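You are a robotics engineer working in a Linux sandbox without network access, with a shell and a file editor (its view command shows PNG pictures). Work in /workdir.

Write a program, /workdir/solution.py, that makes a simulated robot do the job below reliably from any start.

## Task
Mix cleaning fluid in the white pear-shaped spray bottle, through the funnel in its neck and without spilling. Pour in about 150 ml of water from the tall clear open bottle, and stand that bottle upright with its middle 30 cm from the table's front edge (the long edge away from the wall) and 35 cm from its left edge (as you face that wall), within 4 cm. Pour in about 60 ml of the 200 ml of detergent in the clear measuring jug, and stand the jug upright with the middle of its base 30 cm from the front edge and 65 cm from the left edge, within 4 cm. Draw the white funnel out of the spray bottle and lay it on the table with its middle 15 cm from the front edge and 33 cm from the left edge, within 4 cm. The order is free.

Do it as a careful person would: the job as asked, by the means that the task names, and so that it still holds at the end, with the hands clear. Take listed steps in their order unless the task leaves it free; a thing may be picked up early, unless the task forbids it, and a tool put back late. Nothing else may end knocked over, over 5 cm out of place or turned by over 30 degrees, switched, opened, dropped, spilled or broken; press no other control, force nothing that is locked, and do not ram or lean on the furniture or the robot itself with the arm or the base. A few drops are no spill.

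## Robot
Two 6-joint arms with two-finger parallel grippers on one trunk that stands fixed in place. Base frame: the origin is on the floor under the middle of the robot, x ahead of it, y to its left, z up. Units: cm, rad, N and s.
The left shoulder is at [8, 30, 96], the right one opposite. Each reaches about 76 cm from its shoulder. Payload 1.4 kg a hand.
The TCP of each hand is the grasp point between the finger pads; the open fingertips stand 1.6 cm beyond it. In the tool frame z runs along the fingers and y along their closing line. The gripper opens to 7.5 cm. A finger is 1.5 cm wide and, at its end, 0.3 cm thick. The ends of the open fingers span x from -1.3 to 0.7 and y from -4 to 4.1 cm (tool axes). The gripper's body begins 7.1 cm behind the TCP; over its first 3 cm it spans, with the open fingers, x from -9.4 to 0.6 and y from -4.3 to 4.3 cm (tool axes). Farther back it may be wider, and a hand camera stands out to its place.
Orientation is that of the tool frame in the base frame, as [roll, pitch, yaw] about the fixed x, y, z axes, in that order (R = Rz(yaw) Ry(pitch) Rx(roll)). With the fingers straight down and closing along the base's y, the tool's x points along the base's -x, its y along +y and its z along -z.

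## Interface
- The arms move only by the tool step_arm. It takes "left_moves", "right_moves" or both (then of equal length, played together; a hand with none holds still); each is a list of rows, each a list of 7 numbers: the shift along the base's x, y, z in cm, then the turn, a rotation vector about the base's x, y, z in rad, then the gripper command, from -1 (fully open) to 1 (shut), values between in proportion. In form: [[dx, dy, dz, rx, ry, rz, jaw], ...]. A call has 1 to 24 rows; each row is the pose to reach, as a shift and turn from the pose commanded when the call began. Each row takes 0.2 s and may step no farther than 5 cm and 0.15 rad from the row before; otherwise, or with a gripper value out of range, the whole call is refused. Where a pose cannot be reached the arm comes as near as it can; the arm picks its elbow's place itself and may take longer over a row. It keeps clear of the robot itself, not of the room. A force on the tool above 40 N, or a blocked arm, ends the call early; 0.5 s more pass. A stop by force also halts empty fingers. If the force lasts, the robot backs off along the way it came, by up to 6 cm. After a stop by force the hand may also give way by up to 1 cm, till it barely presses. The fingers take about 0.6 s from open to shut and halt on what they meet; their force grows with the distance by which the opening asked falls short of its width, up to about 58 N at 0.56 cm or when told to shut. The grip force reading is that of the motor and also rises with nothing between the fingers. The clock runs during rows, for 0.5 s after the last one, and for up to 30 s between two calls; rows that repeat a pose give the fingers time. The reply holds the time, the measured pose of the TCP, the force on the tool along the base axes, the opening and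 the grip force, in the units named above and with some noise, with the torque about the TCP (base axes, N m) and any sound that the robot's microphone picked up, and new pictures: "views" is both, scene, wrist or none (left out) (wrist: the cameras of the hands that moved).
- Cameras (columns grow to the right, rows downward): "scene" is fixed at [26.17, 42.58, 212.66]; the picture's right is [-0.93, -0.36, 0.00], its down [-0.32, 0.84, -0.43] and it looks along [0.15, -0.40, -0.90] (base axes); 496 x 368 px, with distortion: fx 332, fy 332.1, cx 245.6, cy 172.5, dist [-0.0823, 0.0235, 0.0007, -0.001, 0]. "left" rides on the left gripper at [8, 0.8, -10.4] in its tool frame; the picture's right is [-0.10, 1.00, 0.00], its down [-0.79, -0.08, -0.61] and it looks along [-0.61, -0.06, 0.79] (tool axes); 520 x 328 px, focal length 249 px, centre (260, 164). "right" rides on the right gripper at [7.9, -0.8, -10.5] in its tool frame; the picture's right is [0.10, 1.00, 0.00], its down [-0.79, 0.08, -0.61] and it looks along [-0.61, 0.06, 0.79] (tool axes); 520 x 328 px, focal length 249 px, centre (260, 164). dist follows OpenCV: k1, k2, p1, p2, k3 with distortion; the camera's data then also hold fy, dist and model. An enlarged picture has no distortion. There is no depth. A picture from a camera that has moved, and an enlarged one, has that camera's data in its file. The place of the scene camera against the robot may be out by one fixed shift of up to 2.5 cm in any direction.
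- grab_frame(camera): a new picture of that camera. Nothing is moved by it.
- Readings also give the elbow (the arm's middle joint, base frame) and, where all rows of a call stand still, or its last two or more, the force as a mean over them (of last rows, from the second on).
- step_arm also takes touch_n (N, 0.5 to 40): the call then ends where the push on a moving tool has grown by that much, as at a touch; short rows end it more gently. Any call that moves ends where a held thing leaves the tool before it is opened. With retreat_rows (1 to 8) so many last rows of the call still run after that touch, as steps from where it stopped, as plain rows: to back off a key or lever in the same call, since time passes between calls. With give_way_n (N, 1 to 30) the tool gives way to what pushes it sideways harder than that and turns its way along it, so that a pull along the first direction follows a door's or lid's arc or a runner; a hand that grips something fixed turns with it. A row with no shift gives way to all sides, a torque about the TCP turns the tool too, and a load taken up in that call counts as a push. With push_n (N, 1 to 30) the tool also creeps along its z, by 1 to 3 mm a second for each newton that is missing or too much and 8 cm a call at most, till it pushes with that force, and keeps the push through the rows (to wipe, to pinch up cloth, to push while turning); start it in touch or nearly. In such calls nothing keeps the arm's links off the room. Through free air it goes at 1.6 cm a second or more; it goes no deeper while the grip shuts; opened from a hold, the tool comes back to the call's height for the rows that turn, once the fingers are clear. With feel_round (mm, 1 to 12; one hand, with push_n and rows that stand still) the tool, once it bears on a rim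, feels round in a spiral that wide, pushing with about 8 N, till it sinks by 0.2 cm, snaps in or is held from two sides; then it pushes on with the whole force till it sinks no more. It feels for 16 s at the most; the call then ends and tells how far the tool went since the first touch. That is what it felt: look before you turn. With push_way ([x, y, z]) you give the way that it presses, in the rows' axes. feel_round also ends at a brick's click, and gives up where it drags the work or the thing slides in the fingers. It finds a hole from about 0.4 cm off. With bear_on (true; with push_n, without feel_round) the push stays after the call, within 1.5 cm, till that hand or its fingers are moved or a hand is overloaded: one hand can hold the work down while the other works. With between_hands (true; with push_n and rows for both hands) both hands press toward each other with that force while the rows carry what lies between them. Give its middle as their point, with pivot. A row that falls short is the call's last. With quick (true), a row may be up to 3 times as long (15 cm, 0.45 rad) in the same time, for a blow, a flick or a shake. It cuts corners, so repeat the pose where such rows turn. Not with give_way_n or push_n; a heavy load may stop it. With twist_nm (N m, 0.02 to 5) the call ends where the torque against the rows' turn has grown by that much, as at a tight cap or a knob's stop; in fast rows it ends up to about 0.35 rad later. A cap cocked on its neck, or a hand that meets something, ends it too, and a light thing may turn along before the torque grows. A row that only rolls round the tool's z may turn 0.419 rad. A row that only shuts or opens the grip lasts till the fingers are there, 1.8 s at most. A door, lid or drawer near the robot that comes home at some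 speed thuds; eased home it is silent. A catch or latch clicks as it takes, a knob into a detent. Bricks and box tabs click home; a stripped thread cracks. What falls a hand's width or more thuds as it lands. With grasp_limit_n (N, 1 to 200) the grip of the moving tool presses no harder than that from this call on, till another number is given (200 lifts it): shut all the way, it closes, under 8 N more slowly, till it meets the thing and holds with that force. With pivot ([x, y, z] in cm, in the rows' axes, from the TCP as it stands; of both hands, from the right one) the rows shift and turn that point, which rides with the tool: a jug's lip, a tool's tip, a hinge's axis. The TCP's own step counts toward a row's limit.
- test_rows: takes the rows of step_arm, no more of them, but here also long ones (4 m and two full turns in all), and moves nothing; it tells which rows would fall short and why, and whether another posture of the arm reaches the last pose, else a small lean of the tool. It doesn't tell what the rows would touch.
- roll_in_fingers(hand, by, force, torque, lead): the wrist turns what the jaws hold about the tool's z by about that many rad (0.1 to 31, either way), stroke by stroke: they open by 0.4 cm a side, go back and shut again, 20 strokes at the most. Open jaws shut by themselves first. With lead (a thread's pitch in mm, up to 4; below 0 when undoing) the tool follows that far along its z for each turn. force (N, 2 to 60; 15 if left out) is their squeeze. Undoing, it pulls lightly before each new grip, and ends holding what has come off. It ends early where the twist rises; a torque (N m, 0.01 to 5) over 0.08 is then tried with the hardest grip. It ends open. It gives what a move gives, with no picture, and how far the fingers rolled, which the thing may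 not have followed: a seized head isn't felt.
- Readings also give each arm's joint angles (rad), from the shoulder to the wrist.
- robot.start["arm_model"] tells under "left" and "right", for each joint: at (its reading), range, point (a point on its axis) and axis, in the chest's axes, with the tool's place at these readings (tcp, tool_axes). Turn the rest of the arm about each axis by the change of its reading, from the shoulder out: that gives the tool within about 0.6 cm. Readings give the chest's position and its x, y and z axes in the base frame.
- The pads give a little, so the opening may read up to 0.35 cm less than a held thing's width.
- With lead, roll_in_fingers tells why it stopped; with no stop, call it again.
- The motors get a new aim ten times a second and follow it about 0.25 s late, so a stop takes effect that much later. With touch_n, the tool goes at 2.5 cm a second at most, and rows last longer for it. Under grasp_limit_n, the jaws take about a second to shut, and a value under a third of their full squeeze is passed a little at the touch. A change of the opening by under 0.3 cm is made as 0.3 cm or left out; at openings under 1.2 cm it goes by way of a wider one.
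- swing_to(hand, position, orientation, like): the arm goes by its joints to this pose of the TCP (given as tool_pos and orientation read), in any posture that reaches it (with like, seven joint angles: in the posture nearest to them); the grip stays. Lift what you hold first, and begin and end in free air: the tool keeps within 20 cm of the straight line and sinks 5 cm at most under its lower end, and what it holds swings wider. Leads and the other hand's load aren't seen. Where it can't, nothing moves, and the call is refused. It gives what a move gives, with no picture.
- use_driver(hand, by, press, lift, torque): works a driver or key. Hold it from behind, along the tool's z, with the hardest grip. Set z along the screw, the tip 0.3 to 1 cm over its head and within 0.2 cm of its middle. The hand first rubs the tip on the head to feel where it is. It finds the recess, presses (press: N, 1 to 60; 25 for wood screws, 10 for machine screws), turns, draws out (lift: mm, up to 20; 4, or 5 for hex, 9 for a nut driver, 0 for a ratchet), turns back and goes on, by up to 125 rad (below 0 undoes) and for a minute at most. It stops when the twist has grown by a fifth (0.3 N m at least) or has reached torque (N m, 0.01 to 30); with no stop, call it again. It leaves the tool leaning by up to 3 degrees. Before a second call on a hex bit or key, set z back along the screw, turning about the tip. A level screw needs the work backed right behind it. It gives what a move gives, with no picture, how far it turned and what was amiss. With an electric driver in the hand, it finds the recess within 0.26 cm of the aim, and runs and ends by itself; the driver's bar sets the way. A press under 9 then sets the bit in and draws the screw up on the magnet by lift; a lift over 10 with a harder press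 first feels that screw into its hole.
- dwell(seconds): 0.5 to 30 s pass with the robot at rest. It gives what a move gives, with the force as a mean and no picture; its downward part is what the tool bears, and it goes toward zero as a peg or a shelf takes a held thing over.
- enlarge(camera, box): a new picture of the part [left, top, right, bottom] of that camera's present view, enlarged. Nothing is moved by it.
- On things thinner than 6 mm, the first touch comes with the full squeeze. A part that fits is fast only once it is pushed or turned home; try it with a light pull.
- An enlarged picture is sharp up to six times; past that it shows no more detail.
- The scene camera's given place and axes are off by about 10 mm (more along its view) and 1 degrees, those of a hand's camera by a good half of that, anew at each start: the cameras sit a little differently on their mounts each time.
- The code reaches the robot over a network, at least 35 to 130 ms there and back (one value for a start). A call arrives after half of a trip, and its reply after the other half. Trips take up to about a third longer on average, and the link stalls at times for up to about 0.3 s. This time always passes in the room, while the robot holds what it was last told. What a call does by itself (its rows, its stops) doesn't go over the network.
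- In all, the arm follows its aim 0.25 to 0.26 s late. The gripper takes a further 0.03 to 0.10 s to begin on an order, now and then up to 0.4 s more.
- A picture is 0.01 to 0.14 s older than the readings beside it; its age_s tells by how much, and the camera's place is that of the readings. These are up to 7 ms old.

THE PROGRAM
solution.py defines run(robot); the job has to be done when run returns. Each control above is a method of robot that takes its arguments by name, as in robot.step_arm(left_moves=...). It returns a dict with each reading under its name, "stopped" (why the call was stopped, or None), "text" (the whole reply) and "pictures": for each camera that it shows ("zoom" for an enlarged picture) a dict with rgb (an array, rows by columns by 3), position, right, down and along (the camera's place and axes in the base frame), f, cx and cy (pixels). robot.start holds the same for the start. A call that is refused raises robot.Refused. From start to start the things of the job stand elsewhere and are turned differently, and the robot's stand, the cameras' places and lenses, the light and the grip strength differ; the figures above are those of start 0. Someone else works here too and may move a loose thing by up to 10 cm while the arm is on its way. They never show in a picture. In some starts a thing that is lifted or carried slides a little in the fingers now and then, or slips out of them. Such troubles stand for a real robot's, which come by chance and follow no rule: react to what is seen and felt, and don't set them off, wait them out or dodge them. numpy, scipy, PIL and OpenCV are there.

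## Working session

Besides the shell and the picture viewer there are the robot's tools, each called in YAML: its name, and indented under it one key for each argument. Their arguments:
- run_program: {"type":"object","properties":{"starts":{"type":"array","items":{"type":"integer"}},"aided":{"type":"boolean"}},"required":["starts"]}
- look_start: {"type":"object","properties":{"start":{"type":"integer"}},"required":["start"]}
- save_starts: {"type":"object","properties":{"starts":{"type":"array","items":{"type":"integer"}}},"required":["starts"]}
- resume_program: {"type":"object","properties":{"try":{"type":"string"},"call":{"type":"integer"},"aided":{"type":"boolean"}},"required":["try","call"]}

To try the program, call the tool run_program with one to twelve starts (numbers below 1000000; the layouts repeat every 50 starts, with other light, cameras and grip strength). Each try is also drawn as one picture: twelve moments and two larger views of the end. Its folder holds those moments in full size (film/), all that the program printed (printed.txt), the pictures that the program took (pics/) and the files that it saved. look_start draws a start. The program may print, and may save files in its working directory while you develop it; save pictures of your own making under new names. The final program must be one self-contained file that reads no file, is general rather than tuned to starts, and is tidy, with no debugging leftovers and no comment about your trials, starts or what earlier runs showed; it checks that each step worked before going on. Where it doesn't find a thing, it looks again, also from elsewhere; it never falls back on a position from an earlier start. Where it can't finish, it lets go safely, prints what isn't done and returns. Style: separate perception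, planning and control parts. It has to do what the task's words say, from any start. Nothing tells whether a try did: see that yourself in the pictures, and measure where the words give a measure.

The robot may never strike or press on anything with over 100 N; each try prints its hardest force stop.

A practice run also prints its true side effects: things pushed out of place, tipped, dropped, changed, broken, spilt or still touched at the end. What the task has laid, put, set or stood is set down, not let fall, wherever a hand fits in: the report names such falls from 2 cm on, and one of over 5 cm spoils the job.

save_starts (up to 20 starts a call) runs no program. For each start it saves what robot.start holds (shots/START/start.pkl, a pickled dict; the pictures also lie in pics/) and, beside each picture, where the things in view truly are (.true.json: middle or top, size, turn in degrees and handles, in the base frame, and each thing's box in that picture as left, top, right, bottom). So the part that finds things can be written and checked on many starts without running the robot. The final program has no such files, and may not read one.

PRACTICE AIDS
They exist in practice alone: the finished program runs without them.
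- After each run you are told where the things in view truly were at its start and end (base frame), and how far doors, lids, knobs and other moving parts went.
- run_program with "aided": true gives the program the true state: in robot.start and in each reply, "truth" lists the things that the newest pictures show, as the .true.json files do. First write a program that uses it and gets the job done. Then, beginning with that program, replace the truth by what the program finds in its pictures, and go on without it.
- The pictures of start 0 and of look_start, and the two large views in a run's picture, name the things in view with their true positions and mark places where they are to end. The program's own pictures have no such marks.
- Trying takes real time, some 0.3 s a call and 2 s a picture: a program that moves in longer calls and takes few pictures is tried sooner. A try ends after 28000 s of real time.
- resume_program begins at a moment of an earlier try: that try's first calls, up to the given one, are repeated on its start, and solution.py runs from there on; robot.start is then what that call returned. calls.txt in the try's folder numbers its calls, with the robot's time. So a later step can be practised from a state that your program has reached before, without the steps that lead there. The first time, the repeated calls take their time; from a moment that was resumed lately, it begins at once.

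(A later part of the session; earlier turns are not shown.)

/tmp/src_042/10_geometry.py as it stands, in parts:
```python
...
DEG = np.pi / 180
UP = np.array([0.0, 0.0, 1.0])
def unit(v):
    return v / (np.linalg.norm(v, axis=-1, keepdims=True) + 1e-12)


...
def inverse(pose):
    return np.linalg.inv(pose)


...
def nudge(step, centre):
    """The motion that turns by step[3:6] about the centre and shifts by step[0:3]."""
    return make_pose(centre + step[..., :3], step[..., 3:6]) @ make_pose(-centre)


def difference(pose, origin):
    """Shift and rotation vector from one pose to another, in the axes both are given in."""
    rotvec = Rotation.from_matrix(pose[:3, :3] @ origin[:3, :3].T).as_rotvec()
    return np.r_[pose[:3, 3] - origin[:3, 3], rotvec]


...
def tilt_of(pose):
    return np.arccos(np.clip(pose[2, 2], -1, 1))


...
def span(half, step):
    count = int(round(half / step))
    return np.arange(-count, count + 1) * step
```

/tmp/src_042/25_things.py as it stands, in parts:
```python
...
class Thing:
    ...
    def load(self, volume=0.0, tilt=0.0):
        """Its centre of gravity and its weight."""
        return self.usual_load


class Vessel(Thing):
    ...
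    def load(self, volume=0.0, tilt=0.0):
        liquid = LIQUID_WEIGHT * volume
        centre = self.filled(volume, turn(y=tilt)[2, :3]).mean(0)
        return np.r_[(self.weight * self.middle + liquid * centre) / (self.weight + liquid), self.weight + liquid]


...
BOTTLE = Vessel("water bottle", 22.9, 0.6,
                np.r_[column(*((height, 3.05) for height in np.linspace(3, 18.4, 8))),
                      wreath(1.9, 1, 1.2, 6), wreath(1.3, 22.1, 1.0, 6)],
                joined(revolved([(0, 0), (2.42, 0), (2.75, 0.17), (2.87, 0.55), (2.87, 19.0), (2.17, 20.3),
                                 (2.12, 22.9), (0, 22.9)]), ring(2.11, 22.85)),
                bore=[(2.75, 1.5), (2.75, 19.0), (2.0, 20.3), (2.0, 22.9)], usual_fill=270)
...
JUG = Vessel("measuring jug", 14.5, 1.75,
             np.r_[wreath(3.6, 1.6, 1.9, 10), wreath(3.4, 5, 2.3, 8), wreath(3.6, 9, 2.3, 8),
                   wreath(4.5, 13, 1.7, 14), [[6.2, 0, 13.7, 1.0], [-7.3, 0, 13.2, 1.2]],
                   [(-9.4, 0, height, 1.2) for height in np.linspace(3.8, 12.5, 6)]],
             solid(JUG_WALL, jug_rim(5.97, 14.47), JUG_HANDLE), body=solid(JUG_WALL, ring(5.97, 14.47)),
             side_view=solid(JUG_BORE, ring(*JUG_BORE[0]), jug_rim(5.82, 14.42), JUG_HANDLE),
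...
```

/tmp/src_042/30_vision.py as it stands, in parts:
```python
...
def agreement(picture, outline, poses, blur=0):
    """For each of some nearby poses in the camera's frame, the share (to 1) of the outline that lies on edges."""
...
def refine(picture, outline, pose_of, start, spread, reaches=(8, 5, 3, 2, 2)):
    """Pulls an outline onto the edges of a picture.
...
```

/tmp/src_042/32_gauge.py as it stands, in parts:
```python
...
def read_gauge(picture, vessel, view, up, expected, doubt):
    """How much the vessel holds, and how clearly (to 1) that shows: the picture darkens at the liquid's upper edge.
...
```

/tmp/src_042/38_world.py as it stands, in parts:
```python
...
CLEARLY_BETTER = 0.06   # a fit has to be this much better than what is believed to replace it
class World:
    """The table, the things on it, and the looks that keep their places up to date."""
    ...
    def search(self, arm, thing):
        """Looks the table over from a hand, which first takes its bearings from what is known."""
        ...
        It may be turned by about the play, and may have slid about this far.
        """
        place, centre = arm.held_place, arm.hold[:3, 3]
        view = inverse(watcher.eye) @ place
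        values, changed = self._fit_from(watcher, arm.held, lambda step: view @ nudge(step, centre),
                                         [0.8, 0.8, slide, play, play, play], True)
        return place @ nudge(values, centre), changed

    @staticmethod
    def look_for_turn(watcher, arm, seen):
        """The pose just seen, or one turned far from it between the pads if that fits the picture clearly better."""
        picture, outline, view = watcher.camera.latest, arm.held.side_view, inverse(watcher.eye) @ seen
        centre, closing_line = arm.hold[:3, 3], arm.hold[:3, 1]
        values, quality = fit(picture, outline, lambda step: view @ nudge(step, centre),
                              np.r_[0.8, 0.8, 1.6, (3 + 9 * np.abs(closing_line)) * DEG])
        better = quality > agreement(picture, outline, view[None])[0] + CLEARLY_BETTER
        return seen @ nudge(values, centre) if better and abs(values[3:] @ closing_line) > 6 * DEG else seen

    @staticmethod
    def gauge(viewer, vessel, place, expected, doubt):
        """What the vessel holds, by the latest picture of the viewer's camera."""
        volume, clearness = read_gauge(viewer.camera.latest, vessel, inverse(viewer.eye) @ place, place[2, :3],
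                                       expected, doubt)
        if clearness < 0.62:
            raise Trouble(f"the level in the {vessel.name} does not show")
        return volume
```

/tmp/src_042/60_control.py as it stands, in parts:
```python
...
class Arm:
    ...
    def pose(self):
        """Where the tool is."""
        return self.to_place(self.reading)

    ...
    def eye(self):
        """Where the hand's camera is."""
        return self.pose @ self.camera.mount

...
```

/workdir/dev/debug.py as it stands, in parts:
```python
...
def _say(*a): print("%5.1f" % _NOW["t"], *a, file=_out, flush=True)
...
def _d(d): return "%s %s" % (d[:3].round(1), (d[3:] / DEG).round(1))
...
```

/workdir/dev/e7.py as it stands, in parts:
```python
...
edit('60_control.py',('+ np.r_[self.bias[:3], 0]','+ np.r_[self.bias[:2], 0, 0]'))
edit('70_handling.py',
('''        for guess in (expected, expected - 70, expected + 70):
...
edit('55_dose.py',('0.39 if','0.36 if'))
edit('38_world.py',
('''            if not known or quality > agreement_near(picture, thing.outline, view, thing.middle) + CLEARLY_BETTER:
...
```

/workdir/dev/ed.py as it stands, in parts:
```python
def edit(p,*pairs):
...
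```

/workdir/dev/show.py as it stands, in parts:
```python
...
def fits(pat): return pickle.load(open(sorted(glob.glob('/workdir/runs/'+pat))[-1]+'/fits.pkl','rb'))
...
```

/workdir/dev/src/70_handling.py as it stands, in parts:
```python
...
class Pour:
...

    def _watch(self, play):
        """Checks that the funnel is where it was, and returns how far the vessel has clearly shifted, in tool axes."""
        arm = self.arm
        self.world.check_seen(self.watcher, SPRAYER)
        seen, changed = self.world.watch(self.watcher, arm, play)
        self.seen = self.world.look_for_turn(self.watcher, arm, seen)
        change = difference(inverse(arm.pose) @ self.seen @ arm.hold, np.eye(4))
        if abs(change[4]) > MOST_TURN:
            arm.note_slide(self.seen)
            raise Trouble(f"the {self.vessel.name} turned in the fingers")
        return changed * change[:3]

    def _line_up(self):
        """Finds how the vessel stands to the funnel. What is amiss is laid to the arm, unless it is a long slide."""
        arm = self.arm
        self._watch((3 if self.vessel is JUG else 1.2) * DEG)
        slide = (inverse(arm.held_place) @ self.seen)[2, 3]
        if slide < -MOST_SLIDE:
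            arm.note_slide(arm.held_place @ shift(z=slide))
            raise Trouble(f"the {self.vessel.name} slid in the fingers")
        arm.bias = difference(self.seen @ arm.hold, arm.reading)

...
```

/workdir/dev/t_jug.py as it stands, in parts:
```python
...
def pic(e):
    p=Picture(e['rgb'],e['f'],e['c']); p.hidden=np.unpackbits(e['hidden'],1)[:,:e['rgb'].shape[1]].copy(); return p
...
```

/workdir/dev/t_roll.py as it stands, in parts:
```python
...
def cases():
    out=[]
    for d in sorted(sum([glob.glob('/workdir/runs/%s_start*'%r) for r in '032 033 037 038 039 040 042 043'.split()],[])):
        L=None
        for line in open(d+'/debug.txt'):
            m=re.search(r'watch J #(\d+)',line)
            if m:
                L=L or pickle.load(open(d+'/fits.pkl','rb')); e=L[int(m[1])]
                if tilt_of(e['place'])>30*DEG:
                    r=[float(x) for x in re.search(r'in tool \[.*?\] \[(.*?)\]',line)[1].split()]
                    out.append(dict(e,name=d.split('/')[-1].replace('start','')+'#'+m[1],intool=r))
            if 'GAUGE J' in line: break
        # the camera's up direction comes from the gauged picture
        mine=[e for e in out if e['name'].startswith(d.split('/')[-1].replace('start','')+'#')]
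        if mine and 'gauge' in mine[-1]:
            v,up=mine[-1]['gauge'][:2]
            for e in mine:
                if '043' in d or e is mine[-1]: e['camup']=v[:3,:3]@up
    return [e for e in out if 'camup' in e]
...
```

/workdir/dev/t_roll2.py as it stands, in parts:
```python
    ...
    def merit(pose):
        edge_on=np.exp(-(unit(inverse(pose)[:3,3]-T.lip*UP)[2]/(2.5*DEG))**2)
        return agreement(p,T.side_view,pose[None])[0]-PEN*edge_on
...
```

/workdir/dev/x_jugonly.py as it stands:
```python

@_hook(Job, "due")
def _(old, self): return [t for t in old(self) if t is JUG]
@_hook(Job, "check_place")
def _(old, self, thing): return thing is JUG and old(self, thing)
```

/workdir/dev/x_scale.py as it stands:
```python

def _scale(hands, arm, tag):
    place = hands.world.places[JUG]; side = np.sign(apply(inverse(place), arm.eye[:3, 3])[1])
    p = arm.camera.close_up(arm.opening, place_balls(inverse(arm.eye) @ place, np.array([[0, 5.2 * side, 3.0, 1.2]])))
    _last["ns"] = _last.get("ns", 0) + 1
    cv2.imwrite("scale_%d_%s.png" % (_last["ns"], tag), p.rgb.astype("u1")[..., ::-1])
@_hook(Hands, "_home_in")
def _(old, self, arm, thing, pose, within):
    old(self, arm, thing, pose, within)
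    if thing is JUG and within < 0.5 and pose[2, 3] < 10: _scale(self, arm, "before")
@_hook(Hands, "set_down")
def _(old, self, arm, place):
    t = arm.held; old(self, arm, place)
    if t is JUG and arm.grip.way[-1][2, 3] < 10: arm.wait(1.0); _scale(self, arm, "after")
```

```bash
cd /workdir/dev; cat debug.py; cat t_jug.py | head -30; grep -n "def .*grips\|def plan_watch" -A28 src/50_planning.py | head -150
```

```text
# ---- dev hooks (appended by build.sh dev) ----
import pickle as _pk, time as _tm, traceback as _tb
np.set_printoptions(precision=2, suppress=True, linewidth=200)
_LOG, _NOW = [], {"t": 0, "truth": {}}
_out = open("debug.txt", "w")
def _say(*a): print("%5.1f" % _NOW["t"], *a, file=_out, flush=True)
def _p(T): return "%s az%d pitch%d" % (T[:3, 3].round(1), bearing(T[:3, 2]) / DEG, -np.arcsin(np.clip(T[2, 2],-1,1)) / DEG)
def _d(d): return "%s %s" % (d[:3].round(1), (d[3:] / DEG).round(1))
def _n(t): return {SPRAYER: "S", BARE_SPRAYER: "B", JUG: "J", BOTTLE: "W", FUNNEL: "F"}[t]
def _keep(tag, picture, thing, pose, **k):
    _LOG.append(dict(tag=tag, t=_NOW["t"], rgb=picture.rgb.astype("u1"), f=picture.focal, c=picture.centre, hidden=np.packbits(picture.hidden, 1), thing=thing and thing.name, pose=pose, **k))
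    return len(_LOG) - 1
def _hook(owner, name):
    def deco(f):
        old = owner[name] if isinstance(owner, dict) else getattr(owner, name)
        new = lambda *a, **k: f(old, *a, **k)
        owner.__setitem__(name, new) if isinstance(owner, dict) else setattr(owner, name, new)
    return deco
_last = {}
@_hook(globals(), "refine")
def _(old, picture, outline, pose_of, *a):
    r = old(picture, outline, pose_of, *a); _last.update(pic=picture, pose=pose_of(r[0]), q=r[1]); return r
@_hook(globals(), "agreement_near")
def _(old, *a):
    keep = dict(_last); r = old(*a); _last.update(keep, h0=r); return r
@_hook(World, "find_drop")
def _(old, self, arm):
    r = old(self, arm); tr = _NOW["truth"].get(arm.held.name, {})
    _say("drop %.1f foot believed %.1f true" % (r, arm.held_place[2, 3]), tr.get("foot_top_z"), "#%d" % _keep("scene", _last["pic"], arm.held, inverse(self.scene.pose) @ shift(z=-r) @ arm.held_place)); return r
@_hook(globals(), "fit")
def _(old, picture, outline, pose_of, *a):
    r = old(picture, outline, pose_of, *a); _last.update(pic=picture, pose=pose_of(r[0]), q=r[1], q0=r[1]); return r
@_hook(World, "_fit_from")
def _(old, self, arm, thing, *a):
    try: return old(self, arm, thing, *a)
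    finally:
        _last["id"] = "#%d q%.2f/%.2f/%.2f" % (_keep(arm.side, _last["pic"], thing, _last["pose"]), _last["q0"], _last["q"], _last.get("h0", 0))
        if _last["q0"] < SURE_FROM_HAND: _say("  failed fit", _last["id"])
@_hook(HandCamera, "calibrate")
def _(old, self):
    m = self.mount; r = old(self); _say("calibrate", self.side, "q%.2f" % _last["q"], _d(difference(self.mount, m))); return r
@_hook(globals(), "find_on_table")
def _(old, picture, camera, thing, spots):
    r = old(picture, camera, thing, spots); _last["sq"] = r[1]
    if (r[1] < SURE[thing] + 0.04 or thing is FUNNEL) and picture.rgb.shape[1] < 600: _say("  weak scene fit", _n(thing), r[0][:2, 3], "q%.2f #%d" % (r[1], _keep("scene", picture, thing, inverse(camera) @ r[0])))
    _last["scene"] = picture, inverse(camera) @ r[0]
    return r
@_hook(World, "refresh")
def _(old, self, thing, *a, **k):
    b = self.places.get(thing); r = old(self, thing, *a, **k)
    if r and (b is None or not close_to(b, self.places[thing], 0.5, 0.1)): _say("  scene:", _n(thing), "q%.2f" % _last["sq"], apply(self.places[thing], FUNNEL_MIDDLE if thing is FUNNEL else thing.middle)[:2] - self.table[:2, 3], "yaw %d" % (bearing(self.places[thing][:3, 0]) / DEG), "" if b is None else "MOVED " + _d(difference(self.places[thing], b)) + " #%d" % _keep("scene", _last["scene"][0], thing, _last["scene"][1]))
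    return r
@_hook(World, "survey")
def _(old, self, *a):
    r = old(self, *a)
    if "off" not in _NOW and SPRAYER in self.places and "spray bottle" in _NOW["truth"]: _NOW["off"] = (self.places[SPRAYER][:3, 3] - _NOW["truth"]["spray bottle"]["centre"]) * [1, 1, 0]
    _pk.dump((self.clutter, self.table), open("clutter.pkl", "wb")); return r
@_hook(World, "sight")
def _(old, self, arm, thing, *a, **k):
    r = old(self, arm, thing, *a, **k); _say("sight", arm.side, _n(thing), _last["id"], "surprise %.2f bias" % r, _d(arm.bias)); return r
def _err(arm):
    tr = _NOW["truth"].get(arm.held.name)
    if not tr: return ""
    m = apply(arm.held_place, {FUNNEL: FUNNEL_MIDDLE, JUG: (-1.35, 0, 7.25), BOTTLE: (0, 0, 11.45)}[arm.held])
    return "tilt %.1f/%s err %s" % (tilt_of(arm.held_place) / DEG, tr.get("tilt"), (m - tr["centre"] - _NOW.get("off", 0)).round(1))
@_hook(World, "sight_held")
def _(old, self, arm, *a, **k):
    h = arm.hold; old(self, arm, *a, **k)
    _say("held", _n(arm.held), _last["id"], "" if h is arm.hold else "HOLD " + _d(difference(arm.hold, h)), _err(arm))
    _LOG[-1].update(place=arm.held_place)
@_hook(World, "watch")
def _(old, self, watcher, arm, *a):
    r = old(self, watcher, arm, *a)
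    _say("watch", _n(arm.held), _last["id"], "in tool", _d(difference(inverse(arm.pose) @ r[0] @ arm.hold, np.eye(4))), _err(arm))
    _LOG[-1].update(place=arm.held_place); return r
@_hook(Arm, "note_slide")
def _(old, self, *a):
    h = self.hold; old(self, *a); _say("HOLD", _d(difference(self.hold, h)), _err(self))
@_hook(Arm, "_send")
def _(old, self, *a, **k):
    def rel():
        tr = self.held and _NOW["truth"].get(self.held.name)
        return tr and apply(inverse(self.reading), tr["centre"]).tolist()
    b, o = rel(), self.opening; old(self, *a, **k); c = rel()
    if b and c and np.linalg.norm(np.subtract(b, c)) > 2.6: _say("  TRUESLIDE", _n(self.held), np.subtract(c, b).round(1), o, self.opening, _err(self))
@_hook(globals(), "read_gauge")
def _(old, picture, vessel, view, up, expected, doubt):
    r = old(picture, vessel, view, up, expected, doubt)
    if vessel is BOTTLE: _keep("own", picture, vessel, view)
    _last["c"] = r[1]; _say("GAUGE", _n(vessel), "#%d" % (len(_LOG) - 1), "%.1f c%.2f expected %.0f" % (*r, expected))
    _LOG[-1].update(gauge=(view, up, expected, doubt), extra=[vessel.waterlines(vessel.filled(r[0], up)[-1] @ up, up)[0][::3]]); return r
@_hook(Dose, "note_pour")
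def _(old, self, tilt):
    _last["aimed"] = self.next_tilt; old(self, tilt)
@_hook(Dose, "note_level")
def _(old, self, volume):
    p = self.last_pour; old(self, volume)
    if not p: _say("DOSE fill %.1f c%.2f" % (volume, _last["c"]))
    if p: _say("DOSE aimed %.1f %s left %.1f c%.2f poured %.1f lag %.1f" % (_last["aimed"] / DEG, _last.get("tt") or p[0] / DEG, volume, _last["c"], self.poured, self.lag / DEG))
@_hook(Arm, "wait")
def _(old, self, seconds):
    old(self, seconds)
    if seconds > 3 and self.held: _last["tt"] = _err(self)
@_hook(Arm, "_stay")
def _(old, self):
    R = self.link.readings; _say("STAY lead", _d(difference(self.sent, self.reading)), "joints", R[self.side + "_joint angles"], "cmd", joints_for(self.side, self.sent)[0], R[self.side + "_ft_force"], R[self.side + "_moment"], "trim", _d(self.trim)); old(self)
@_hook(Arm, "_step")
def _(old, self, *a, **k):
    old(self, *a, **k); d = difference(self.sent, self.reading); n = np.linalg.norm(d[:3])
    if n > _last.get("lead", 4): _last["lead"] = n; _say("  lead %.1f" % n, _d(d), "friction %.1f" % self.friction)
@_hook(Arm, "shut")
def _(old, self, thing, grip, place):
    try: old(self, thing, grip, place)
    finally: _say("shut", self.side, _n(thing), self.opening, _p(self.pose), "off", _d(difference(inverse(place) @ self.pose, grip.way[-1])), "trim", _d(self.trim))
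@_hook(Arm, "let_go")
def _(old, self, *a):
    _say("let go", self.side, _p(self.pose), "miss", _d(difference(self.reading, self.goal)), "trim", _d(self.trim), _NOW["truth"].get(self.held and self.held.name, {}).get("foot_top_z")); r = self.reading
    old(self, *a); _say("   sprang", _d(difference(self.reading, r)))
@_hook(Arm, "move")
def _(old, self, *a, **k):
    old(self, *a, **k); d = difference(self.reading, self.goal)
    if np.linalg.norm(d[:3]) > 1.7: _say("  move", self.side, _p(self.goal), "miss", _d(d), "load", self.load[3:])
@_hook(globals(), "cheapest")
def _(old, choices, what):
    r = old(choices, what); _say("plan", what, r.arm.side, "cost %.1f" % r.cost, _p(r.place @ r.grip.way[-1])); return r
@_hook(globals(), "plan_watch")
def _(old, world, watcher, arm, stance, *a):
    r = old(world, watcher, arm, stance, *a); _say("stance", wrap(stance) / DEG, "eye", (r @ watcher.camera.mount)[:3, 3].round()); return r
@_hook(globals(), "plan_gauges")
def _(old, world, arm, upright, *a):
    r = old(world, arm, upright, *a); _say("  gauge yaws", [round(difference(p, upright)[5] / DEG) for p in r]); return r
@_hook(Trouble, "__init__")
def _(old, self, *a): old(self, *a); _say("TROUBLE", *a)
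class _Robot:
    def __init__(s, r):
        s.r = r; s.start = dict(r.start); s.Refused = r.Refused
        if "left" not in s.start["pictures"]: s.start["pictures"] = {c: r.grab_frame(camera=c)["pictures"][c] for c in ("scene", "left", "right")}
    def __getattr__(s, n):
        def call(**k):
            r = getattr(s.r, n)(**k); _NOW["t"] = r.get("t", _NOW["t"])
            if r.get("truth"): _NOW["truth"].update({t["name"]: t for t in r["truth"]})
            extra = [l for l in r["text"].split("\n") if not l.startswith(("left_", "right_", "chest", "t:", "stops so", "left joints", "right joints")) and l.strip()]
            if extra and not r.get("pictures"): _say("  text:", extra)
            return r
        return call
@_hook(globals(), "run")
def _(old, robot):
    try: old(_Robot(robot))
    except Exception: _say(_tb.format_exc()); print("CRASH", _tb.format_exc()[-300:])
    finally: _pk.dump(_LOG, open("fits.pkl", "wb"))
import sys; sys.path.insert(0,'/workdir/dev')
from core import *
import glob
def pic(e):
    p=Picture(e['rgb'],e['f'],e['c']); p.hidden=np.unpackbits(e['hidden'],1)[:,:e['rgb'].shape[1]].copy(); return p
def one(d):
    L=pickle.load(open(d+'/fits.pkl','rb')); G=[(i,e) for i,e in enumerate(L) if 'gauge' in e and e['thing']=='measuring jug']; o=d[-12:]
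    for i,e in (G[0],G[-1]):
        p=pic(e); view,up,ex,db=e['gauge']; q0=agreement(p,JUG.side_view,view[None])[0]; v0=read_gauge(p,JUG,view,up,ex,db)[0]
        f=lambda s:view@nudge(s,JUG.middle)
        x,q=fit(p,JUG.side_view,f,np.array([1,2.5,1,3*DEG,3*DEG,4*DEG])); v2=f(x); up2=v2[:3,:3].T@view[:3,:3]@up
        dist=lambda v:np.linalg.norm(apply(v,JUG.middle))
        o+=' | #%d q%.2f>%.2f v%.0f>%.0f d%.0f%+.1f'%(i,q0,q,v0,read_gauge(p,JUG,v2,up2,ex,db)[0],dist(view),dist(v2)-dist(view))
    return o
if __name__=='__main__':
    from multiprocessing import Pool
    print(*Pool(os.cpu_count()).map(one,sorted(glob.glob('/workdir/runs/03[2378]_start*'))),sep='\n')
122:def side_grips(vessel):
123-    """Grips from which a roll of the wrist tips the vessel, to the left or to the right."""
124-    for azimuth in (-np.pi / 2, np.pi / 2):
125-        if vessel is BOTTLE:
126-            way = [tool_pose(height * UP - back * heading(azimuth), azimuth, pitch * DEG)
127-                   for back, height, pitch in ((14.5, 13.5, 28), (6.5, 12.2, 11), (-0.6, 11.7, 11))]
128-            yield Grip(np.array(way), FULL_OPENING, 200, (5.0, 6.2))
129-        else:
130-            way = [tool_pose([-9.55, 0, height] - back * heading(azimuth), azimuth, pitch * DEG)
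131-                   for back, height, pitch in ((10, 11, 28), (4.5, 8.7, 20), (0, 8.7, 20))]
132-            yield Grip(np.array(way), 3.2, 200, (0.6, 1.6))
133-
134-
135:def rim_grips(thing):
136-    """Grips that come down astride the rim, leaning as the wall flares, away from a spout, handle or tab."""
137-    if thing is JUG:
138-        angles, radius, force, widths = np.r_[45:150:10, -45:-150:-10], 5.85, 200, (0.15, 1.3)
139-        ways = [((9, 19.5, 33), (-0.3, 17.3, 33), (-0.3, 13.2, 35))]
140-    else:
141-        angles, radius, force, widths = np.r_[40:321:10], 4.65, 20, (0.08, 1.1)
142-        ways = [((8, 12.8, 24), (0.4, 12.2, 21), (0.4, 9.8, 27)), ((8, 12.4, 17), (0.4, 11.9, 14), (0.4, 9.6, 20))]
143-    for angle, quarter in lattice(angles, [-90, 90]) * DEG:
144-        for stops in ways:
145-            way = [turn(z=angle) @ shift(radius, -back * np.sign(quarter), height) @ turn(y=5 * DEG)
146-                   @ tool_pose((0, 0, 0), quarter, pitch * DEG) for back, height, pitch in stops]
147-            yield Grip(np.array(way), 3.0, force, widths)
148-
149-
150:def stem_grips():
151-    """Grips for a funnel that stands on its mouth."""
152-    for azimuth in np.arange(0, 360, 15) * DEG:
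153-        way = [tool_pose(height * UP - back * heading(azimuth), azimuth, 35 * DEG)
154-               for back, height in ((10, 12), (4, 9), (0, 7.8))]
155-        yield Grip(inverse(FUNNEL_UPTURNED) @ np.array(way), 4.0, 20, (0.5, 1.8))
156-
157-
158-def handling_costs(world, arm, thing, grip, places, stops=3):
159-    """The risk of taking the thing from each of these places, or (by two stops of the way) of leaving it there."""
160-    hold = grip.way[-1]
161-    space, ways = Space(world, arm, grip.opening, thing), places[:, None] @ grip.way[-stops:]
162-    empty = space.risk(ways).max(1) + space.blindness(ways[:, :2]).max(1) * (stops > 2)
163-    laden = np.full(len(places), np.inf)
164-    open_to = empty < TOO_RISKY
165-    lifted = shift(z=np.array([0, LIFT])) @ places[open_to, None] @ hold
166-    laden[open_to] = Space(world, arm, np.mean(grip.widths), thing, hold).risk(lifted).max(1)
167-    slant = wrap(bearing((places @ hold)[:, :3, 2]) - bearing(places[:, :3, 3] - shoulder_of(arm.side)))
168-    return np.maximum(empty, laden) + 0.5 * slant ** 2
169-
170-
171-def plan_put(world, arm, thing, grip, goal):
172-    """The cheapest pose in which to leave the thing at the goal, and its cost."""
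173-    offsets = np.r_[[[0, 0, 0]], 1.5 * heading(np.arange(0, 360, 60) * DEG)]
174-    resting = np.eye(4)[None]
175-    if thing is FUNNEL:     # on its side, with the tab where it keeps the funnel from rolling, or on its mouth
176-        resting = np.r_[FUNNEL_LYING @ turn(z=np.array([-46, 46]) * DEG), [FUNNEL_UPTURNED]]
177-        resting = make_pose(-apply(resting, FUNNEL_MIDDLE) * [1, 1, 0]) @ resting
178-    offset, yaw, rest = lattice(range(len(offsets)), range(0, 360, 10), range(len(resting))).T
--
234:def pouring_grips(world, vessel, kept, goal):
235-    """The arms and grips with which the vessel can be poured from (if kept is given) and stood at its goal."""
236-    for arm in world.arms:
237-        for grip in side_grips(vessel):
238-            cost = plan_put(world, arm, vessel, grip, goal)[1]
239-            if kept is not None:
240-                cost += plan_pour(world, arm, vessel, grip, kept)[1]
241-            if cost < TOO_RISKY:
242-                yield arm, grip, cost
243-
244-
245-def cheapest(choices, what):
246-    best = min(choices, key=lambda choice: choice.cost, default=None)
247-    if best is None or not best.cost < 2 * TOO_RISKY:
248-        raise Trouble(f"no arm has room to {what}")
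249-    return best
250-
251-
252:def pick_choices(world, vessel, grips):
253-    """Ways to take the vessel, as it stands, with one of the pouring grips."""
254-    places = world.places[vessel] @ turn(z=np.arange(0, 360 if vessel.round else 1, 5) * DEG)
255-    for arm, grip, later in grips:
256-        costs = handling_costs(world, arm, vessel, grip, places)
257-        if costs.min() < TOO_RISKY:
258-            yield Choice(costs.min() + later, arm, grip, places[costs.argmin()], None)
259-
260-
261:def turn_choices(world, grips):
262-    """Ways to take the jug by its rim and stand it where its handle is within reach, or nearer to that."""
263-    place, yaws = world.places[JUG], np.arange(0, 360, 12) * DEG
264-    spots = lattice(world.table[0, 3] + np.arange(12, 27, 3.5), place[1, 3] + span(12, 4))
265-    targets = standing(np.c_[np.repeat(spots, len(yaws), 0), np.tile(yaws, len(spots))])
266-    later = np.full((len(spots), len(yaws)), np.inf)
267-    for arm, grip, cost in grips:
268-        costs = handling_costs(world, arm, JUG, grip, targets).reshape(later.shape)
269-        later = np.minimum(later, cost + ndimage.maximum_filter1d(costs, 3, mode="wrap"))
270-    apart = np.abs(wrap(yaws[:, None] - yaws))
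271-    later = (later[:, None] + 4 * (apart > 0.01) + 2 * apart).min(2).ravel()
272-    later += 0.05 * np.linalg.norm(targets[:, :3, 3] - place[:3, 3], axis=1)
273-    for grip in rim_grips(JUG):
274-        for arm in world.arms:
275-            first = handling_costs(world, arm, JUG, grip, place[None])[0]
276-            if first < TOO_RISKY:
277-                costs = 3 + first + later + handling_costs(world, arm, JUG, grip, targets, 2)
278-                yield Choice(costs.min(), arm, grip, place, targets[costs.argmin()])
279-
280-
281-def plan_vessel(world, vessel, kept, goal):
282-    """How to take the vessel. Where the choice has a target, it is only to be stood there for a better grip."""
283-    grips = list(pouring_grips(world, vessel, kept, goal))
284-    choices = list(pick_choices(world, vessel, grips))
285-    easy = min((cost for _, _, cost in grips), default=0) + 3
286-    if vessel is JUG and grips and not any(choice.cost < easy for choice in choices):
287-        choices += turn_choices(world, grips)
288-    return cheapest(choices, f"handle the {vessel.name}")
289-
--
325:def plan_watch(world, watcher, arm, stance, volume, kept):
326-    """A pose from which the free hand's camera sees the spray bottle and the liquid in the vessel over it."""
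327-    vessel, sprayer = arm.held, world.places[SPRAYER]
328-    way = pour_poses(sprayer, vessel, stance, np.r_[WATCH_TILT, pour_tilts(vessel, kept)[::3]])
329-    swept = [arm.balls(pose @ arm.hold) for pose in way]
330-    space = Space(world, watcher, FULL_OPENING)
331-    space.obstacles = np.concatenate([space.obstacles, *swept, *place_balls(way, vessel.balls)]) + [0, 0, 0, 2]
332-    surface = apply(way[0], vessel.filled(volume, way[0, 2, :3])[-2000::100])
333-    marks = surface if vessel is JUG else apply(way[0], lattice([-2, 2], [-2, 2], [0, 3, 20, 23]))
334-    sights = [(marks, 10, [vessel]), (apply(way[0], vessel.balls[:, :3]), 10, [vessel]),
335-              (apply(sprayer, lattice([-3, 3], [-3, 3], np.linspace(0, SPRAYER_TOP, 6))), 8, [SPRAYER])]
336-    target = (apply(way[0], vessel.middle) + apply(sprayer, SPRAYER.middle)) / 2
337-    eyes = lattice(range(14, 48, 5), target[1] + SIDES[watcher.side] * np.arange(0, 50, 5), range(104, 120, 5))
338-    rays = unit(target - eyes)
339-    rolls, leads = lattice(span(90, 30), [16, 22, 30]).T * DEG
340-    aimed = tool_pose(eyes, bearing(rays), -np.arcsin(rays[:, 2]))[:, None]
341-    poses = aimed @ turn(z=rolls) @ turn(y=leads) @ make_pose(-watcher.camera.mount[:3, 3])
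342-    costs = space.risk(poses) + space.blindness(poses)
343-    costs += ((4 if vessel is JUG else 1.5) * (rays @ heading(stance[0])) ** 2
344-              + 0.005 * (eyes[:, 2] - surface[0, 2]) ** 2
345-              + 0.004 * (np.linalg.norm(target - eyes, axis=1) - 36) ** 2)[:, None]
346-    for points, weight, but in sights:
347-        blockers = np.r_[swept[0], world.balls(arm, watcher, *but)] + [0, 0, 0, 0.6]
348-        seen = watcher.camera.covers(apply(inverse(poses), points)) & in_sight(eyes, points, blockers)[:, None]
349-        costs += weight * (1 - seen.mean(2))
350-    if not np.isfinite(costs.min()):
351-        raise Trouble(f"the {watcher.side} hand has no place to watch from")
352-    return poses.reshape(-1, 4, 4)[costs.argmin()]
353-
```

```bash
cd /workdir/dev; cat > t_roll3.py <<'E'
from t_roll import *
def cands(p,view,T):
    line=np.array([1.,0,0]); spread=np.r_[0.8,0.8,0.8,1.5*DEG,2*DEG,3*DEG]
    def row(pose):
        return [agreement(p,T.side_view,pose[None])[0], np.arcsin(unit(inverse(pose)[:3,3]-T.lip*UP)[2])/DEG, difference(inverse(view)@pose,np.eye(4))[3]/DEG]
    V=[view]
    for a in span(24*DEG,3*DEG):
        start=view@nudge(np.r_[0,0,0,a*line],T.middle)
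        x,_=refine(p,T.side_view,lambda s:start@nudge(s,T.middle),np.zeros(6),spread,(12,10,8,5,3,3,2))
        V.append(start@nudge(x,T.middle))
    return np.array(V),np.array([row(v) for v in V])
def series(d):
    L=pickle.load(open(d+'/fits.pkl','rb')); out=[]
    for line in open(d+'/debug.txt'):
        m=re.search(r'watch ([JW]) #(\d+)',line)
        if not m: continue
        e=L[int(m[2])]
        if tilt_of(e['place'])<30*DEG: continue
        T=JUG if m[1]=='J' else BOTTLE
        p=pic(e); view=e['gauge'][0] if 'gauge' in e and T is JUG else e['pose']
        V,R=cands(p,view,T); vols=np.full(len(V),np.nan)
        if T is JUG and 'gauge' in e:
            _,up,ex,db=e['gauge']; merit=R[:,0]-.06*np.exp(-(R[:,1]/2.5)**2)
            far=np.where(abs(R[:,2])>3.5,merit,-1)
            for i in {0,merit.argmax(),R[:,0].argmax(),far.argmax()}: vols[i]=read_gauge(p,JUG,V[i],V[i][:3,:3].T@view[:3,:3]@up,ex,db)[0]
        out.append((m[1],int(m[2]),np.c_[R,vols]))
    return d.split('/')[-1].replace('start',''),out
if __name__=='__main__':
    from multiprocessing import Pool
    D=sorted(sum([glob.glob('/workdir/runs/%s_start*'%r) for r in '032 037 038 040 042 043'.split()],[]))
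    pickle.dump(Pool(2).map(series,D,1),open('/tmp/roll3.pkl','wb'))
E
time python t_roll3.py
```

```text
real	4m15.052s
user	8m22.406s
sys	0m1.380s
```

```bash
cd /workdir/dev; cat > t_roll4.py <<'E'
import pickle,numpy as np
S=pickle.load(open('/tmp/roll3.pkl','rb'))
for kind in 'WJ':
    n=0
    for d,out in S:
        o=[]
        for k,i,R in out:
            if k!=kind: continue
            n+=1
            merit=R[:,0]-.06*np.exp(-(R[:,1]/2.5)**2); far=np.where(abs(R[:,2])>3.5,merit,-1); j=far.argmax()
            if far[j]>merit[0]+.01: o.append('#%d t%+.0f m%+.2f q%+.2f rim%+.0f v%.0f>%.0f'%(i,R[j,2],far[j]-merit[0],R[j,0]-R[0,0],R[0,1],R[0,3],R[j,3]))
        if o: print(kind,d,' | '.join(o).replace(' vnan>nan',''))
    print(kind,n)
E
python t_roll4.py
```

```text
W 032_28 #77 t+4 m+0.07 q+0.07 rim+30
W 042_182 #36 t+4 m+0.07 q+0.07 rim-40
W 406
J 032_21 #56 t+4 m+0.02 q-0.03 rim+0 v166>179 | #58 t+4 m+0.10 q+0.04 rim+0 v157>171 | #60 t+4 m+0.10 q+0.05 rim+0 v151>165 | #62 t+4 m+0.09 q+0.04 rim+0 v145>157
J 032_29 #88 t+5 m+0.06 q-0.00 rim+0 v200>211 | #90 t+4 m+0.07 q+0.03 rim+1 v176>185 | #92 t+4 m+0.05 q+0.00 rim+1 v163>171 | #94 t+4 m+0.05 q-0.00 rim+1 v148>155 | #96 t+4 m+0.06 q+0.01 rim+1 v141>149
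J 032_35 #50 t-6 m+0.08 q+0.02 rim+0 v230>205 | #53 t-5 m+0.13 q+0.13 rim+5 v202>183 | #56 t-5 m+0.14 q+0.14 rim+5 v181>165 | #59 t-5 m+0.16 q+0.15 rim+5 v175>159 | #62 t-6 m+0.14 q+0.14 rim+5 v170>154
J 037_102 #43 t+4 m+0.03 q-0.03 rim+0 v201>213
J 037_106 #39 t-4 m+0.02 q+0.02 rim-9 v204>191
J 037_111 #52 t-8 m+0.03 q+0.03 rim-4 v176>162 | #56 t+4 m+0.01 q+0.01 rim-4 v151>163
J 038_123 #60 t+5 m+0.04 q+0.00 rim+1 v172>183 | #62 t+5 m+0.07 q+0.02 rim+0 v156>172 | #64 t+4 m+0.08 q+0.06 rim+1 v152>159 | #66 t+5 m+0.06 q+0.02 rim+1 v148>158
J 038_124 #38 t+4 m+0.09 q+0.06 rim+1 v201>207 | #40 t+4 m+0.03 q-0.01 rim-2 v183>194 | #42 t+4 m+0.03 q-0.00 rim-2 v174>183 | #44 t+4 m+0.02 q-0.02 rim-2 v156>166 | #46 t+4 m+0.02 q-0.01 rim-2 v148>156
J 038_78 #65 t+14 m+0.24 q+0.23 rim-3 v175>211 | #67 t+12 m+0.21 q+0.21 rim+5 v182>207 | #69 t+16 m+0.26 q+0.26 rim+7 v171>196 | #71 t+18 m+0.23 q+0.23 rim+8 v159>188 | #73 t+17 m+0.24 q+0.24 rim+7 v141>169 | #75 t+19 m+0.29 q+0.29 rim+5 v119>153 | #77 t+23 m+0.29 q+0.29 rim+6 v102>144
J 040_20 #12 t+13 m+0.25 q+0.25 rim-8
J 040_9 #7 t-12 m+0.16 q+0.16 rim-43
J 042_169 #40 t-6 m+0.07 q+0.01 rim+0 v237>207 | #42 t-4 m+0.14 q+0.14 rim+11 v211>195 | #44 t-5 m+0.15 q+0.15 rim+11 v195>180 | #46 t-4 m+0.17 q+0.17 rim+11 v185>171 | #48 t-4 m+0.17 q+0.17 rim+11 v178>165
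J 042_179 #46 t-4 m+0.03 q+0.06 rim-6 v203>189
J 042_78 #58 t+6 m+0.07 q+0.06 rim-3 v174>192 | #60 t+4 m+0.07 q+0.05 rim-3 v168>183 | #62 t+8 m+0.15 q+0.12 rim-2
J 043_169 #13 t+4 m+0.04 q-0.01 rim+1 v188>201 | #15 t+4 m+0.03 q-0.02 rim+0 v171>185 | #19 t+4 m+0.02 q-0.03 rim+0 v146>157
J 043_181 #7 t-4 m+0.07 q+0.01 rim+0 | #9 t-6 m+0.10 q+0.06 rim+2 | #13 t-7 m+0.10 q+0.09 rim+3 v195>170
J 043_78 #26 t+4 m+0.02 q+0.02 rim-6 v143>154
J 324
```

```bash
cd /workdir/dev; cat > t_roll5.py <<'E'
import pickle,numpy as np
S=pickle.load(open('/tmp/roll3.pkl','rb')); rows=[]
for d,out in S:
    G=[R for k,i,R in out if k=='J' and np.isfinite(R[0,3])]
    if G:
        R=G[0]; merit=R[:,0]-.06*np.exp(-(R[:,1]/2.5)**2); j=merit.argmax()
        rows.append((R[0,1],'%-8s q%.2f best %+.0f m%+.2f v%.0f | rim %s | v %s'%(d,R[0,0],R[j,1],merit[j]-merit[0],R[j,3],' '.join('%+.0f'%g[0,1] for g in G),' '.join('%.0f'%g[0,3] for g in G))))
for r in sorted(rows): print(r[1])
E
python t_roll5.py; grep -n "WATCH_TILT =" src/*.py
```

```text
038_104  q0.77 best -60 m+0.00 v193 | rim -60 -59 -58 -58 -57 -58 | v 191 170 153 140 135 129
042_182  q0.78 best -58 m+0.01 v192 | rim -59 -58 -58 -58 -58 | v 195 177 166 147 138
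037_103  q0.70 best -58 m+0.04 v206 | rim -57 -55 -57 -56 -56 -56 | v 206 197 178 161 152 148
038_118  q0.77 best -55 m+0.01 v197 | rim -55 -56 -56 -55 -55 -55 | v 197 184 170 151 141 136
043_179  q0.67 best -54 m+0.00 v198 | rim -54 -54 -53 -54 -53 | v 198 173 157 150 138
040_3    q0.79 best -51 m+0.00 v202 | rim -51 -50 -51 -51 -50 -52 | v 202 196 179 162 150 143
037_109  q0.72 best -51 m+0.00 v201 | rim -51 -52 -53 -52 -53 | v 201 184 165 150 143
042_163  q0.72 best -49 m+0.00 v202 | rim -49 -50 -50 -50 -50 | v 202 179 160 150 144
032_34   q0.78 best -49 m+0.02 v206 | rim -49 -48 -49 -49 -49 | v 206 190 178 157 147
032_33   q0.64 best -50 m+0.00 v205 | rim -48 -47 -47 -47 -46 | v 199 179 161 162 140
038_109  q0.75 best -48 m+0.00 v201 | rim -48 -47 -47 -47 -47 | v 201 184 163 154 145
040_9    q0.74 best -48 m+0.00 v202 | rim -48 -45 -45 -45 -45 -45 | v 202 188 172 153 147 141
042_151  q0.62 best -47 m+0.00 v204 | rim -47 -48 -47 -48 -48 -48 | v 204 191 178 159 149 146
042_157  q0.67 best -41 m+0.00 v202 | rim -41 -47 -47 -47 -47 -47 | v 202 196 183 166 148 143
032_28   q0.74 best -11 m+0.00 v205 | rim -12 -6 -6 -6 -6 -6 | v 206 197 186 167 155 148
040_20   q0.75 best -12 m+0.01 v204 | rim -12 -11 -11 -11 -12 -12 | v 202 187 170 153 147 142
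037_106  q0.67 best -9 m+0.04 v201 | rim -9 -6 -6 -6 -6 | v 204 184 168 154 144
038_125  q0.77 best -8 m+0.00 v202 | rim -8 -7 -6 -6 -7 -6 | v 202 190 176 157 149 141
043_105  q0.77 best -7 m+0.00 v205 | rim -7 -8 -8 -7 -8 | v 205 184 168 152 146
042_78   q0.66 best -7 m+0.00 v212 | rim -7 +0 -3 -3 +0 +4 +4 +4 +3 | v 212 203 174 168 176 176 170 158 152
042_172  q0.79 best -6 m+0.00 v203 | rim -6 -6 -6 -6 -6 -6 | v 202 191 173 154 147 141
042_179  q0.69 best -4 m+0.04 v195 | rim -6 -6 -5 -5 -5 | v 203 166 153 148 145
037_108  q0.77 best -5 m+0.00 v203 | rim -5 -7 -7 -6 -7 | v 203 180 163 152 146
037_105  q0.75 best -5 m+0.00 v207 | rim -5 -7 -7 -7 -8 | v 207 189 171 157 149
037_112  q0.69 best -4 m+0.05 v200 | rim -4 -5 -5 -5 -5 | v 200 181 161 150 143
043_78   q0.73 best -3 m+0.00 v204 | rim -3 -4 -4 -4 -5 -6 | v 204 199 185 161 151 143
038_123  q0.73 best -3 m+0.00 v206 | rim -3 +0 +1 +0 +1 +1 | v 206 189 172 156 152 148
038_78   q0.41 best -15 m+0.24 v211 | rim -3 +5 +7 +8 +7 +5 +6 | v 175 182 171 159 141 119 102
037_111  q0.73 best -2 m+0.05 v200 | rim -2 -4 -4 -4 -4 | v 200 176 159 151 141
040_17   q0.76 best -2 m+0.00 v205 | rim -2 -2 -1 -1 -2 | v 205 189 172 156 149
043_160  q0.79 best +0 m+0.02 v202 | rim -1 +0 +0 +0 +0 +0 | v 204 187 170 154 149 145
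037_117  q0.83 best +1 m+0.00 v201 | rim +0 -1 +0 +0 -0 +0 | v 202 189 167 154 147 143
037_114  q0.83 best +0 m+0.00 v208 | rim +0 -1 -2 -2 -2 -2 | v 208 196 173 159 151 146
043_169  q0.81 best -3 m+0.02 v204 | rim +0 +1 +0 +0 +0 +0 | v 193 188 171 154 146 135
042_181  q0.88 best +1 m+0.00 v201 | rim +0 -1 -1 +0 +0 +0 | v 201 187 176 158 147 141
042_166  q0.77 best -3 m+0.01 v215 | rim +0 +0 +0 +0 +0 +0 | v 201 189 176 159 147 140
038_120  q0.84 best -2 m+0.01 v214 | rim +0 +0 +0 -0 -1 -0 | v 205 190 171 155 152 144
037_102  q0.76 best +1 m+0.06 v202 | rim +0 +0 -0 +0 +0 +0 | v 201 182 172 151 145 134
040_14   q0.76 best +1 m+0.01 v202 | rim +0 -1 -0 -1 -1 -1 | v 202 191 171 156 147 141
032_29   q0.68 best -3 m+0.08 v206 | rim +0 +1 +1 +1 +1 | v 200 176 163 148 141
032_35   q0.76 best +6 m+0.08 v205 | rim +0 +5 +5 +5 +5 | v 230 202 181 175 170
042_169  q0.76 best +6 m+0.07 v207 | rim +0 +11 +11 +11 +11 | v 237 211 195 185 178
038_124  q0.71 best -3 m+0.09 v207 | rim +1 -2 -2 -2 -2 -2 | v 201 183 174 156 148 143
042_160  q0.83 best +1 m+0.00 v202 | rim +1 +0 +0 +0 +0 | v 202 179 164 152 142
032_21   q0.74 best +0 m+0.06 v203 | rim +2 +0 +0 +0 +0 | v 202 166 157 151 145
037_100  q0.79 best +2 m+0.01 v200 | rim +2 +0 +0 +0 +0 | v 202 183 171 152 143
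042_171  q0.72 best +2 m+0.00 v205 | rim +2 +3 +3 +3 +3 | v 205 181 166 153 148
038_130  q0.74 best +2 m+0.00 v203 | rim +2 -1 -1 -1 -1 | v 203 185 167 154 145
038_126  q0.80 best +4 m+0.00 v202 | rim +4 +4 +4 +4 +4 | v 202 183 167 151 145
043_126  q0.82 best +6 m+0.02 v199 | rim +5 +5 +5 +5 +5 | v 200 185 168 151 143
038_61   q0.72 best +5 m+0.00 v204 | rim +5 +6 +6 +6 +6 | v 204 186 167 149 143
037_115  q0.78 best +5 m+0.00 v207 | rim +5 +2 +3 +3 +3 | v 207 185 168 158 150
038_127  q0.76 best +6 m+0.00 v202 | rim +6 +5 +5 +6 +5 | v 202 175 157 149 144
043_35   q0.79 best +9 m+0.00 v206 | rim +9 +9 +9 +9 +9 | v 206 190 172 156 147
043_181  q0.78 best +9 m+0.00 v203 | rim +9 +3 +9 | v 203 195 143
src/50_planning.py:119:WATCH_TILT = 45 * DEG
```

```bash
cd /workdir/dev; rm -rf /tmp/src_043; cp -r src /tmp/src_043; python - <<'E'
from ed import edit
s=open('src/38_world.py').read()
a=s.index("    @staticmethod\n    def look_for_turn"); b=s.index("    @staticmethod\n    def gauge")
edit('38_world.py',(s[a:b],'''    @staticmethod
    def look_for_turn(watcher, arm, seen, margin):
        """The pose just seen, or one turned from it between the pads if that fits the picture better by the margin."""
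        picture, view = watcher.camera.latest, inverse(watcher.eye)
        vessel, outline, closing_line = arm.held, arm.held.side_view, arm.hold[:3, 1]

        def settle(start):
            values, _ = refine(picture, outline, lambda step: view @ start @ nudge(step, vessel.middle), np.zeros(6),
                               [0.8] * 3 + [1.5 * DEG, 2 * DEG, 3 * DEG], (12, 10, 8, 5, 3, 3, 2))
            return start @ nudge(values, vessel.middle)

        def merit(place):
            """A rim that is taken to be seen edge on fits any single edge, so that counts for less."""
            slant = unit(inverse(view @ place)[:3, 3] - vessel.lip * UP)[2]
            edge_on = np.exp(-(slant / (2.5 * DEG)) ** 2)
            return agreement(picture, outline, view @ place[None])[0] - CLEARLY_BETTER * edge_on

        turns = np.outer(span(24 * DEG, 3 * DEG), np.r_[0, 0, 0, closing_line])
        best = max(map(settle, seen @ nudge(turns, vessel.middle)), key=merit)
        angle = difference(inverse(seen) @ best, np.eye(4))[3:] @ closing_line
        return best if abs(angle) > 3 * DEG and merit(best) > merit(seen) + margin else seen

'''))
edit('70_handling.py',
("    def _watch(self, play):","    def _watch(self, play, margin=0.09):"),
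("look_for_turn(self.watcher, arm, seen)","look_for_turn(self.watcher, arm, seen, margin)"),
("""        self._watch((3 if self.vessel is JUG else 1.2) * DEG)
""","""        if self.vessel is JUG:      # its handle may sit askew between the pads
            self._watch(3 * DEG, margin=0.035)
        else:
            self._watch(1.2 * DEG)
"""))
E
cat >> debug.py <<'E'
_lft = World.look_for_turn
def _lft2(watcher, arm, seen, margin):
    r = _lft(watcher, arm, seen, margin)
    if r is not seen: _say("  TURNFIT", _d(difference(inverse(seen) @ r, np.eye(4))))
    return r
World.look_for_turn = staticmethod(_lft2)
E
awk 'length>120' src/*.py; cd ..; bash dev/build.sh dev dev/x_jugonly.py dev/x_scale.py
```

```text
2434 lines
```

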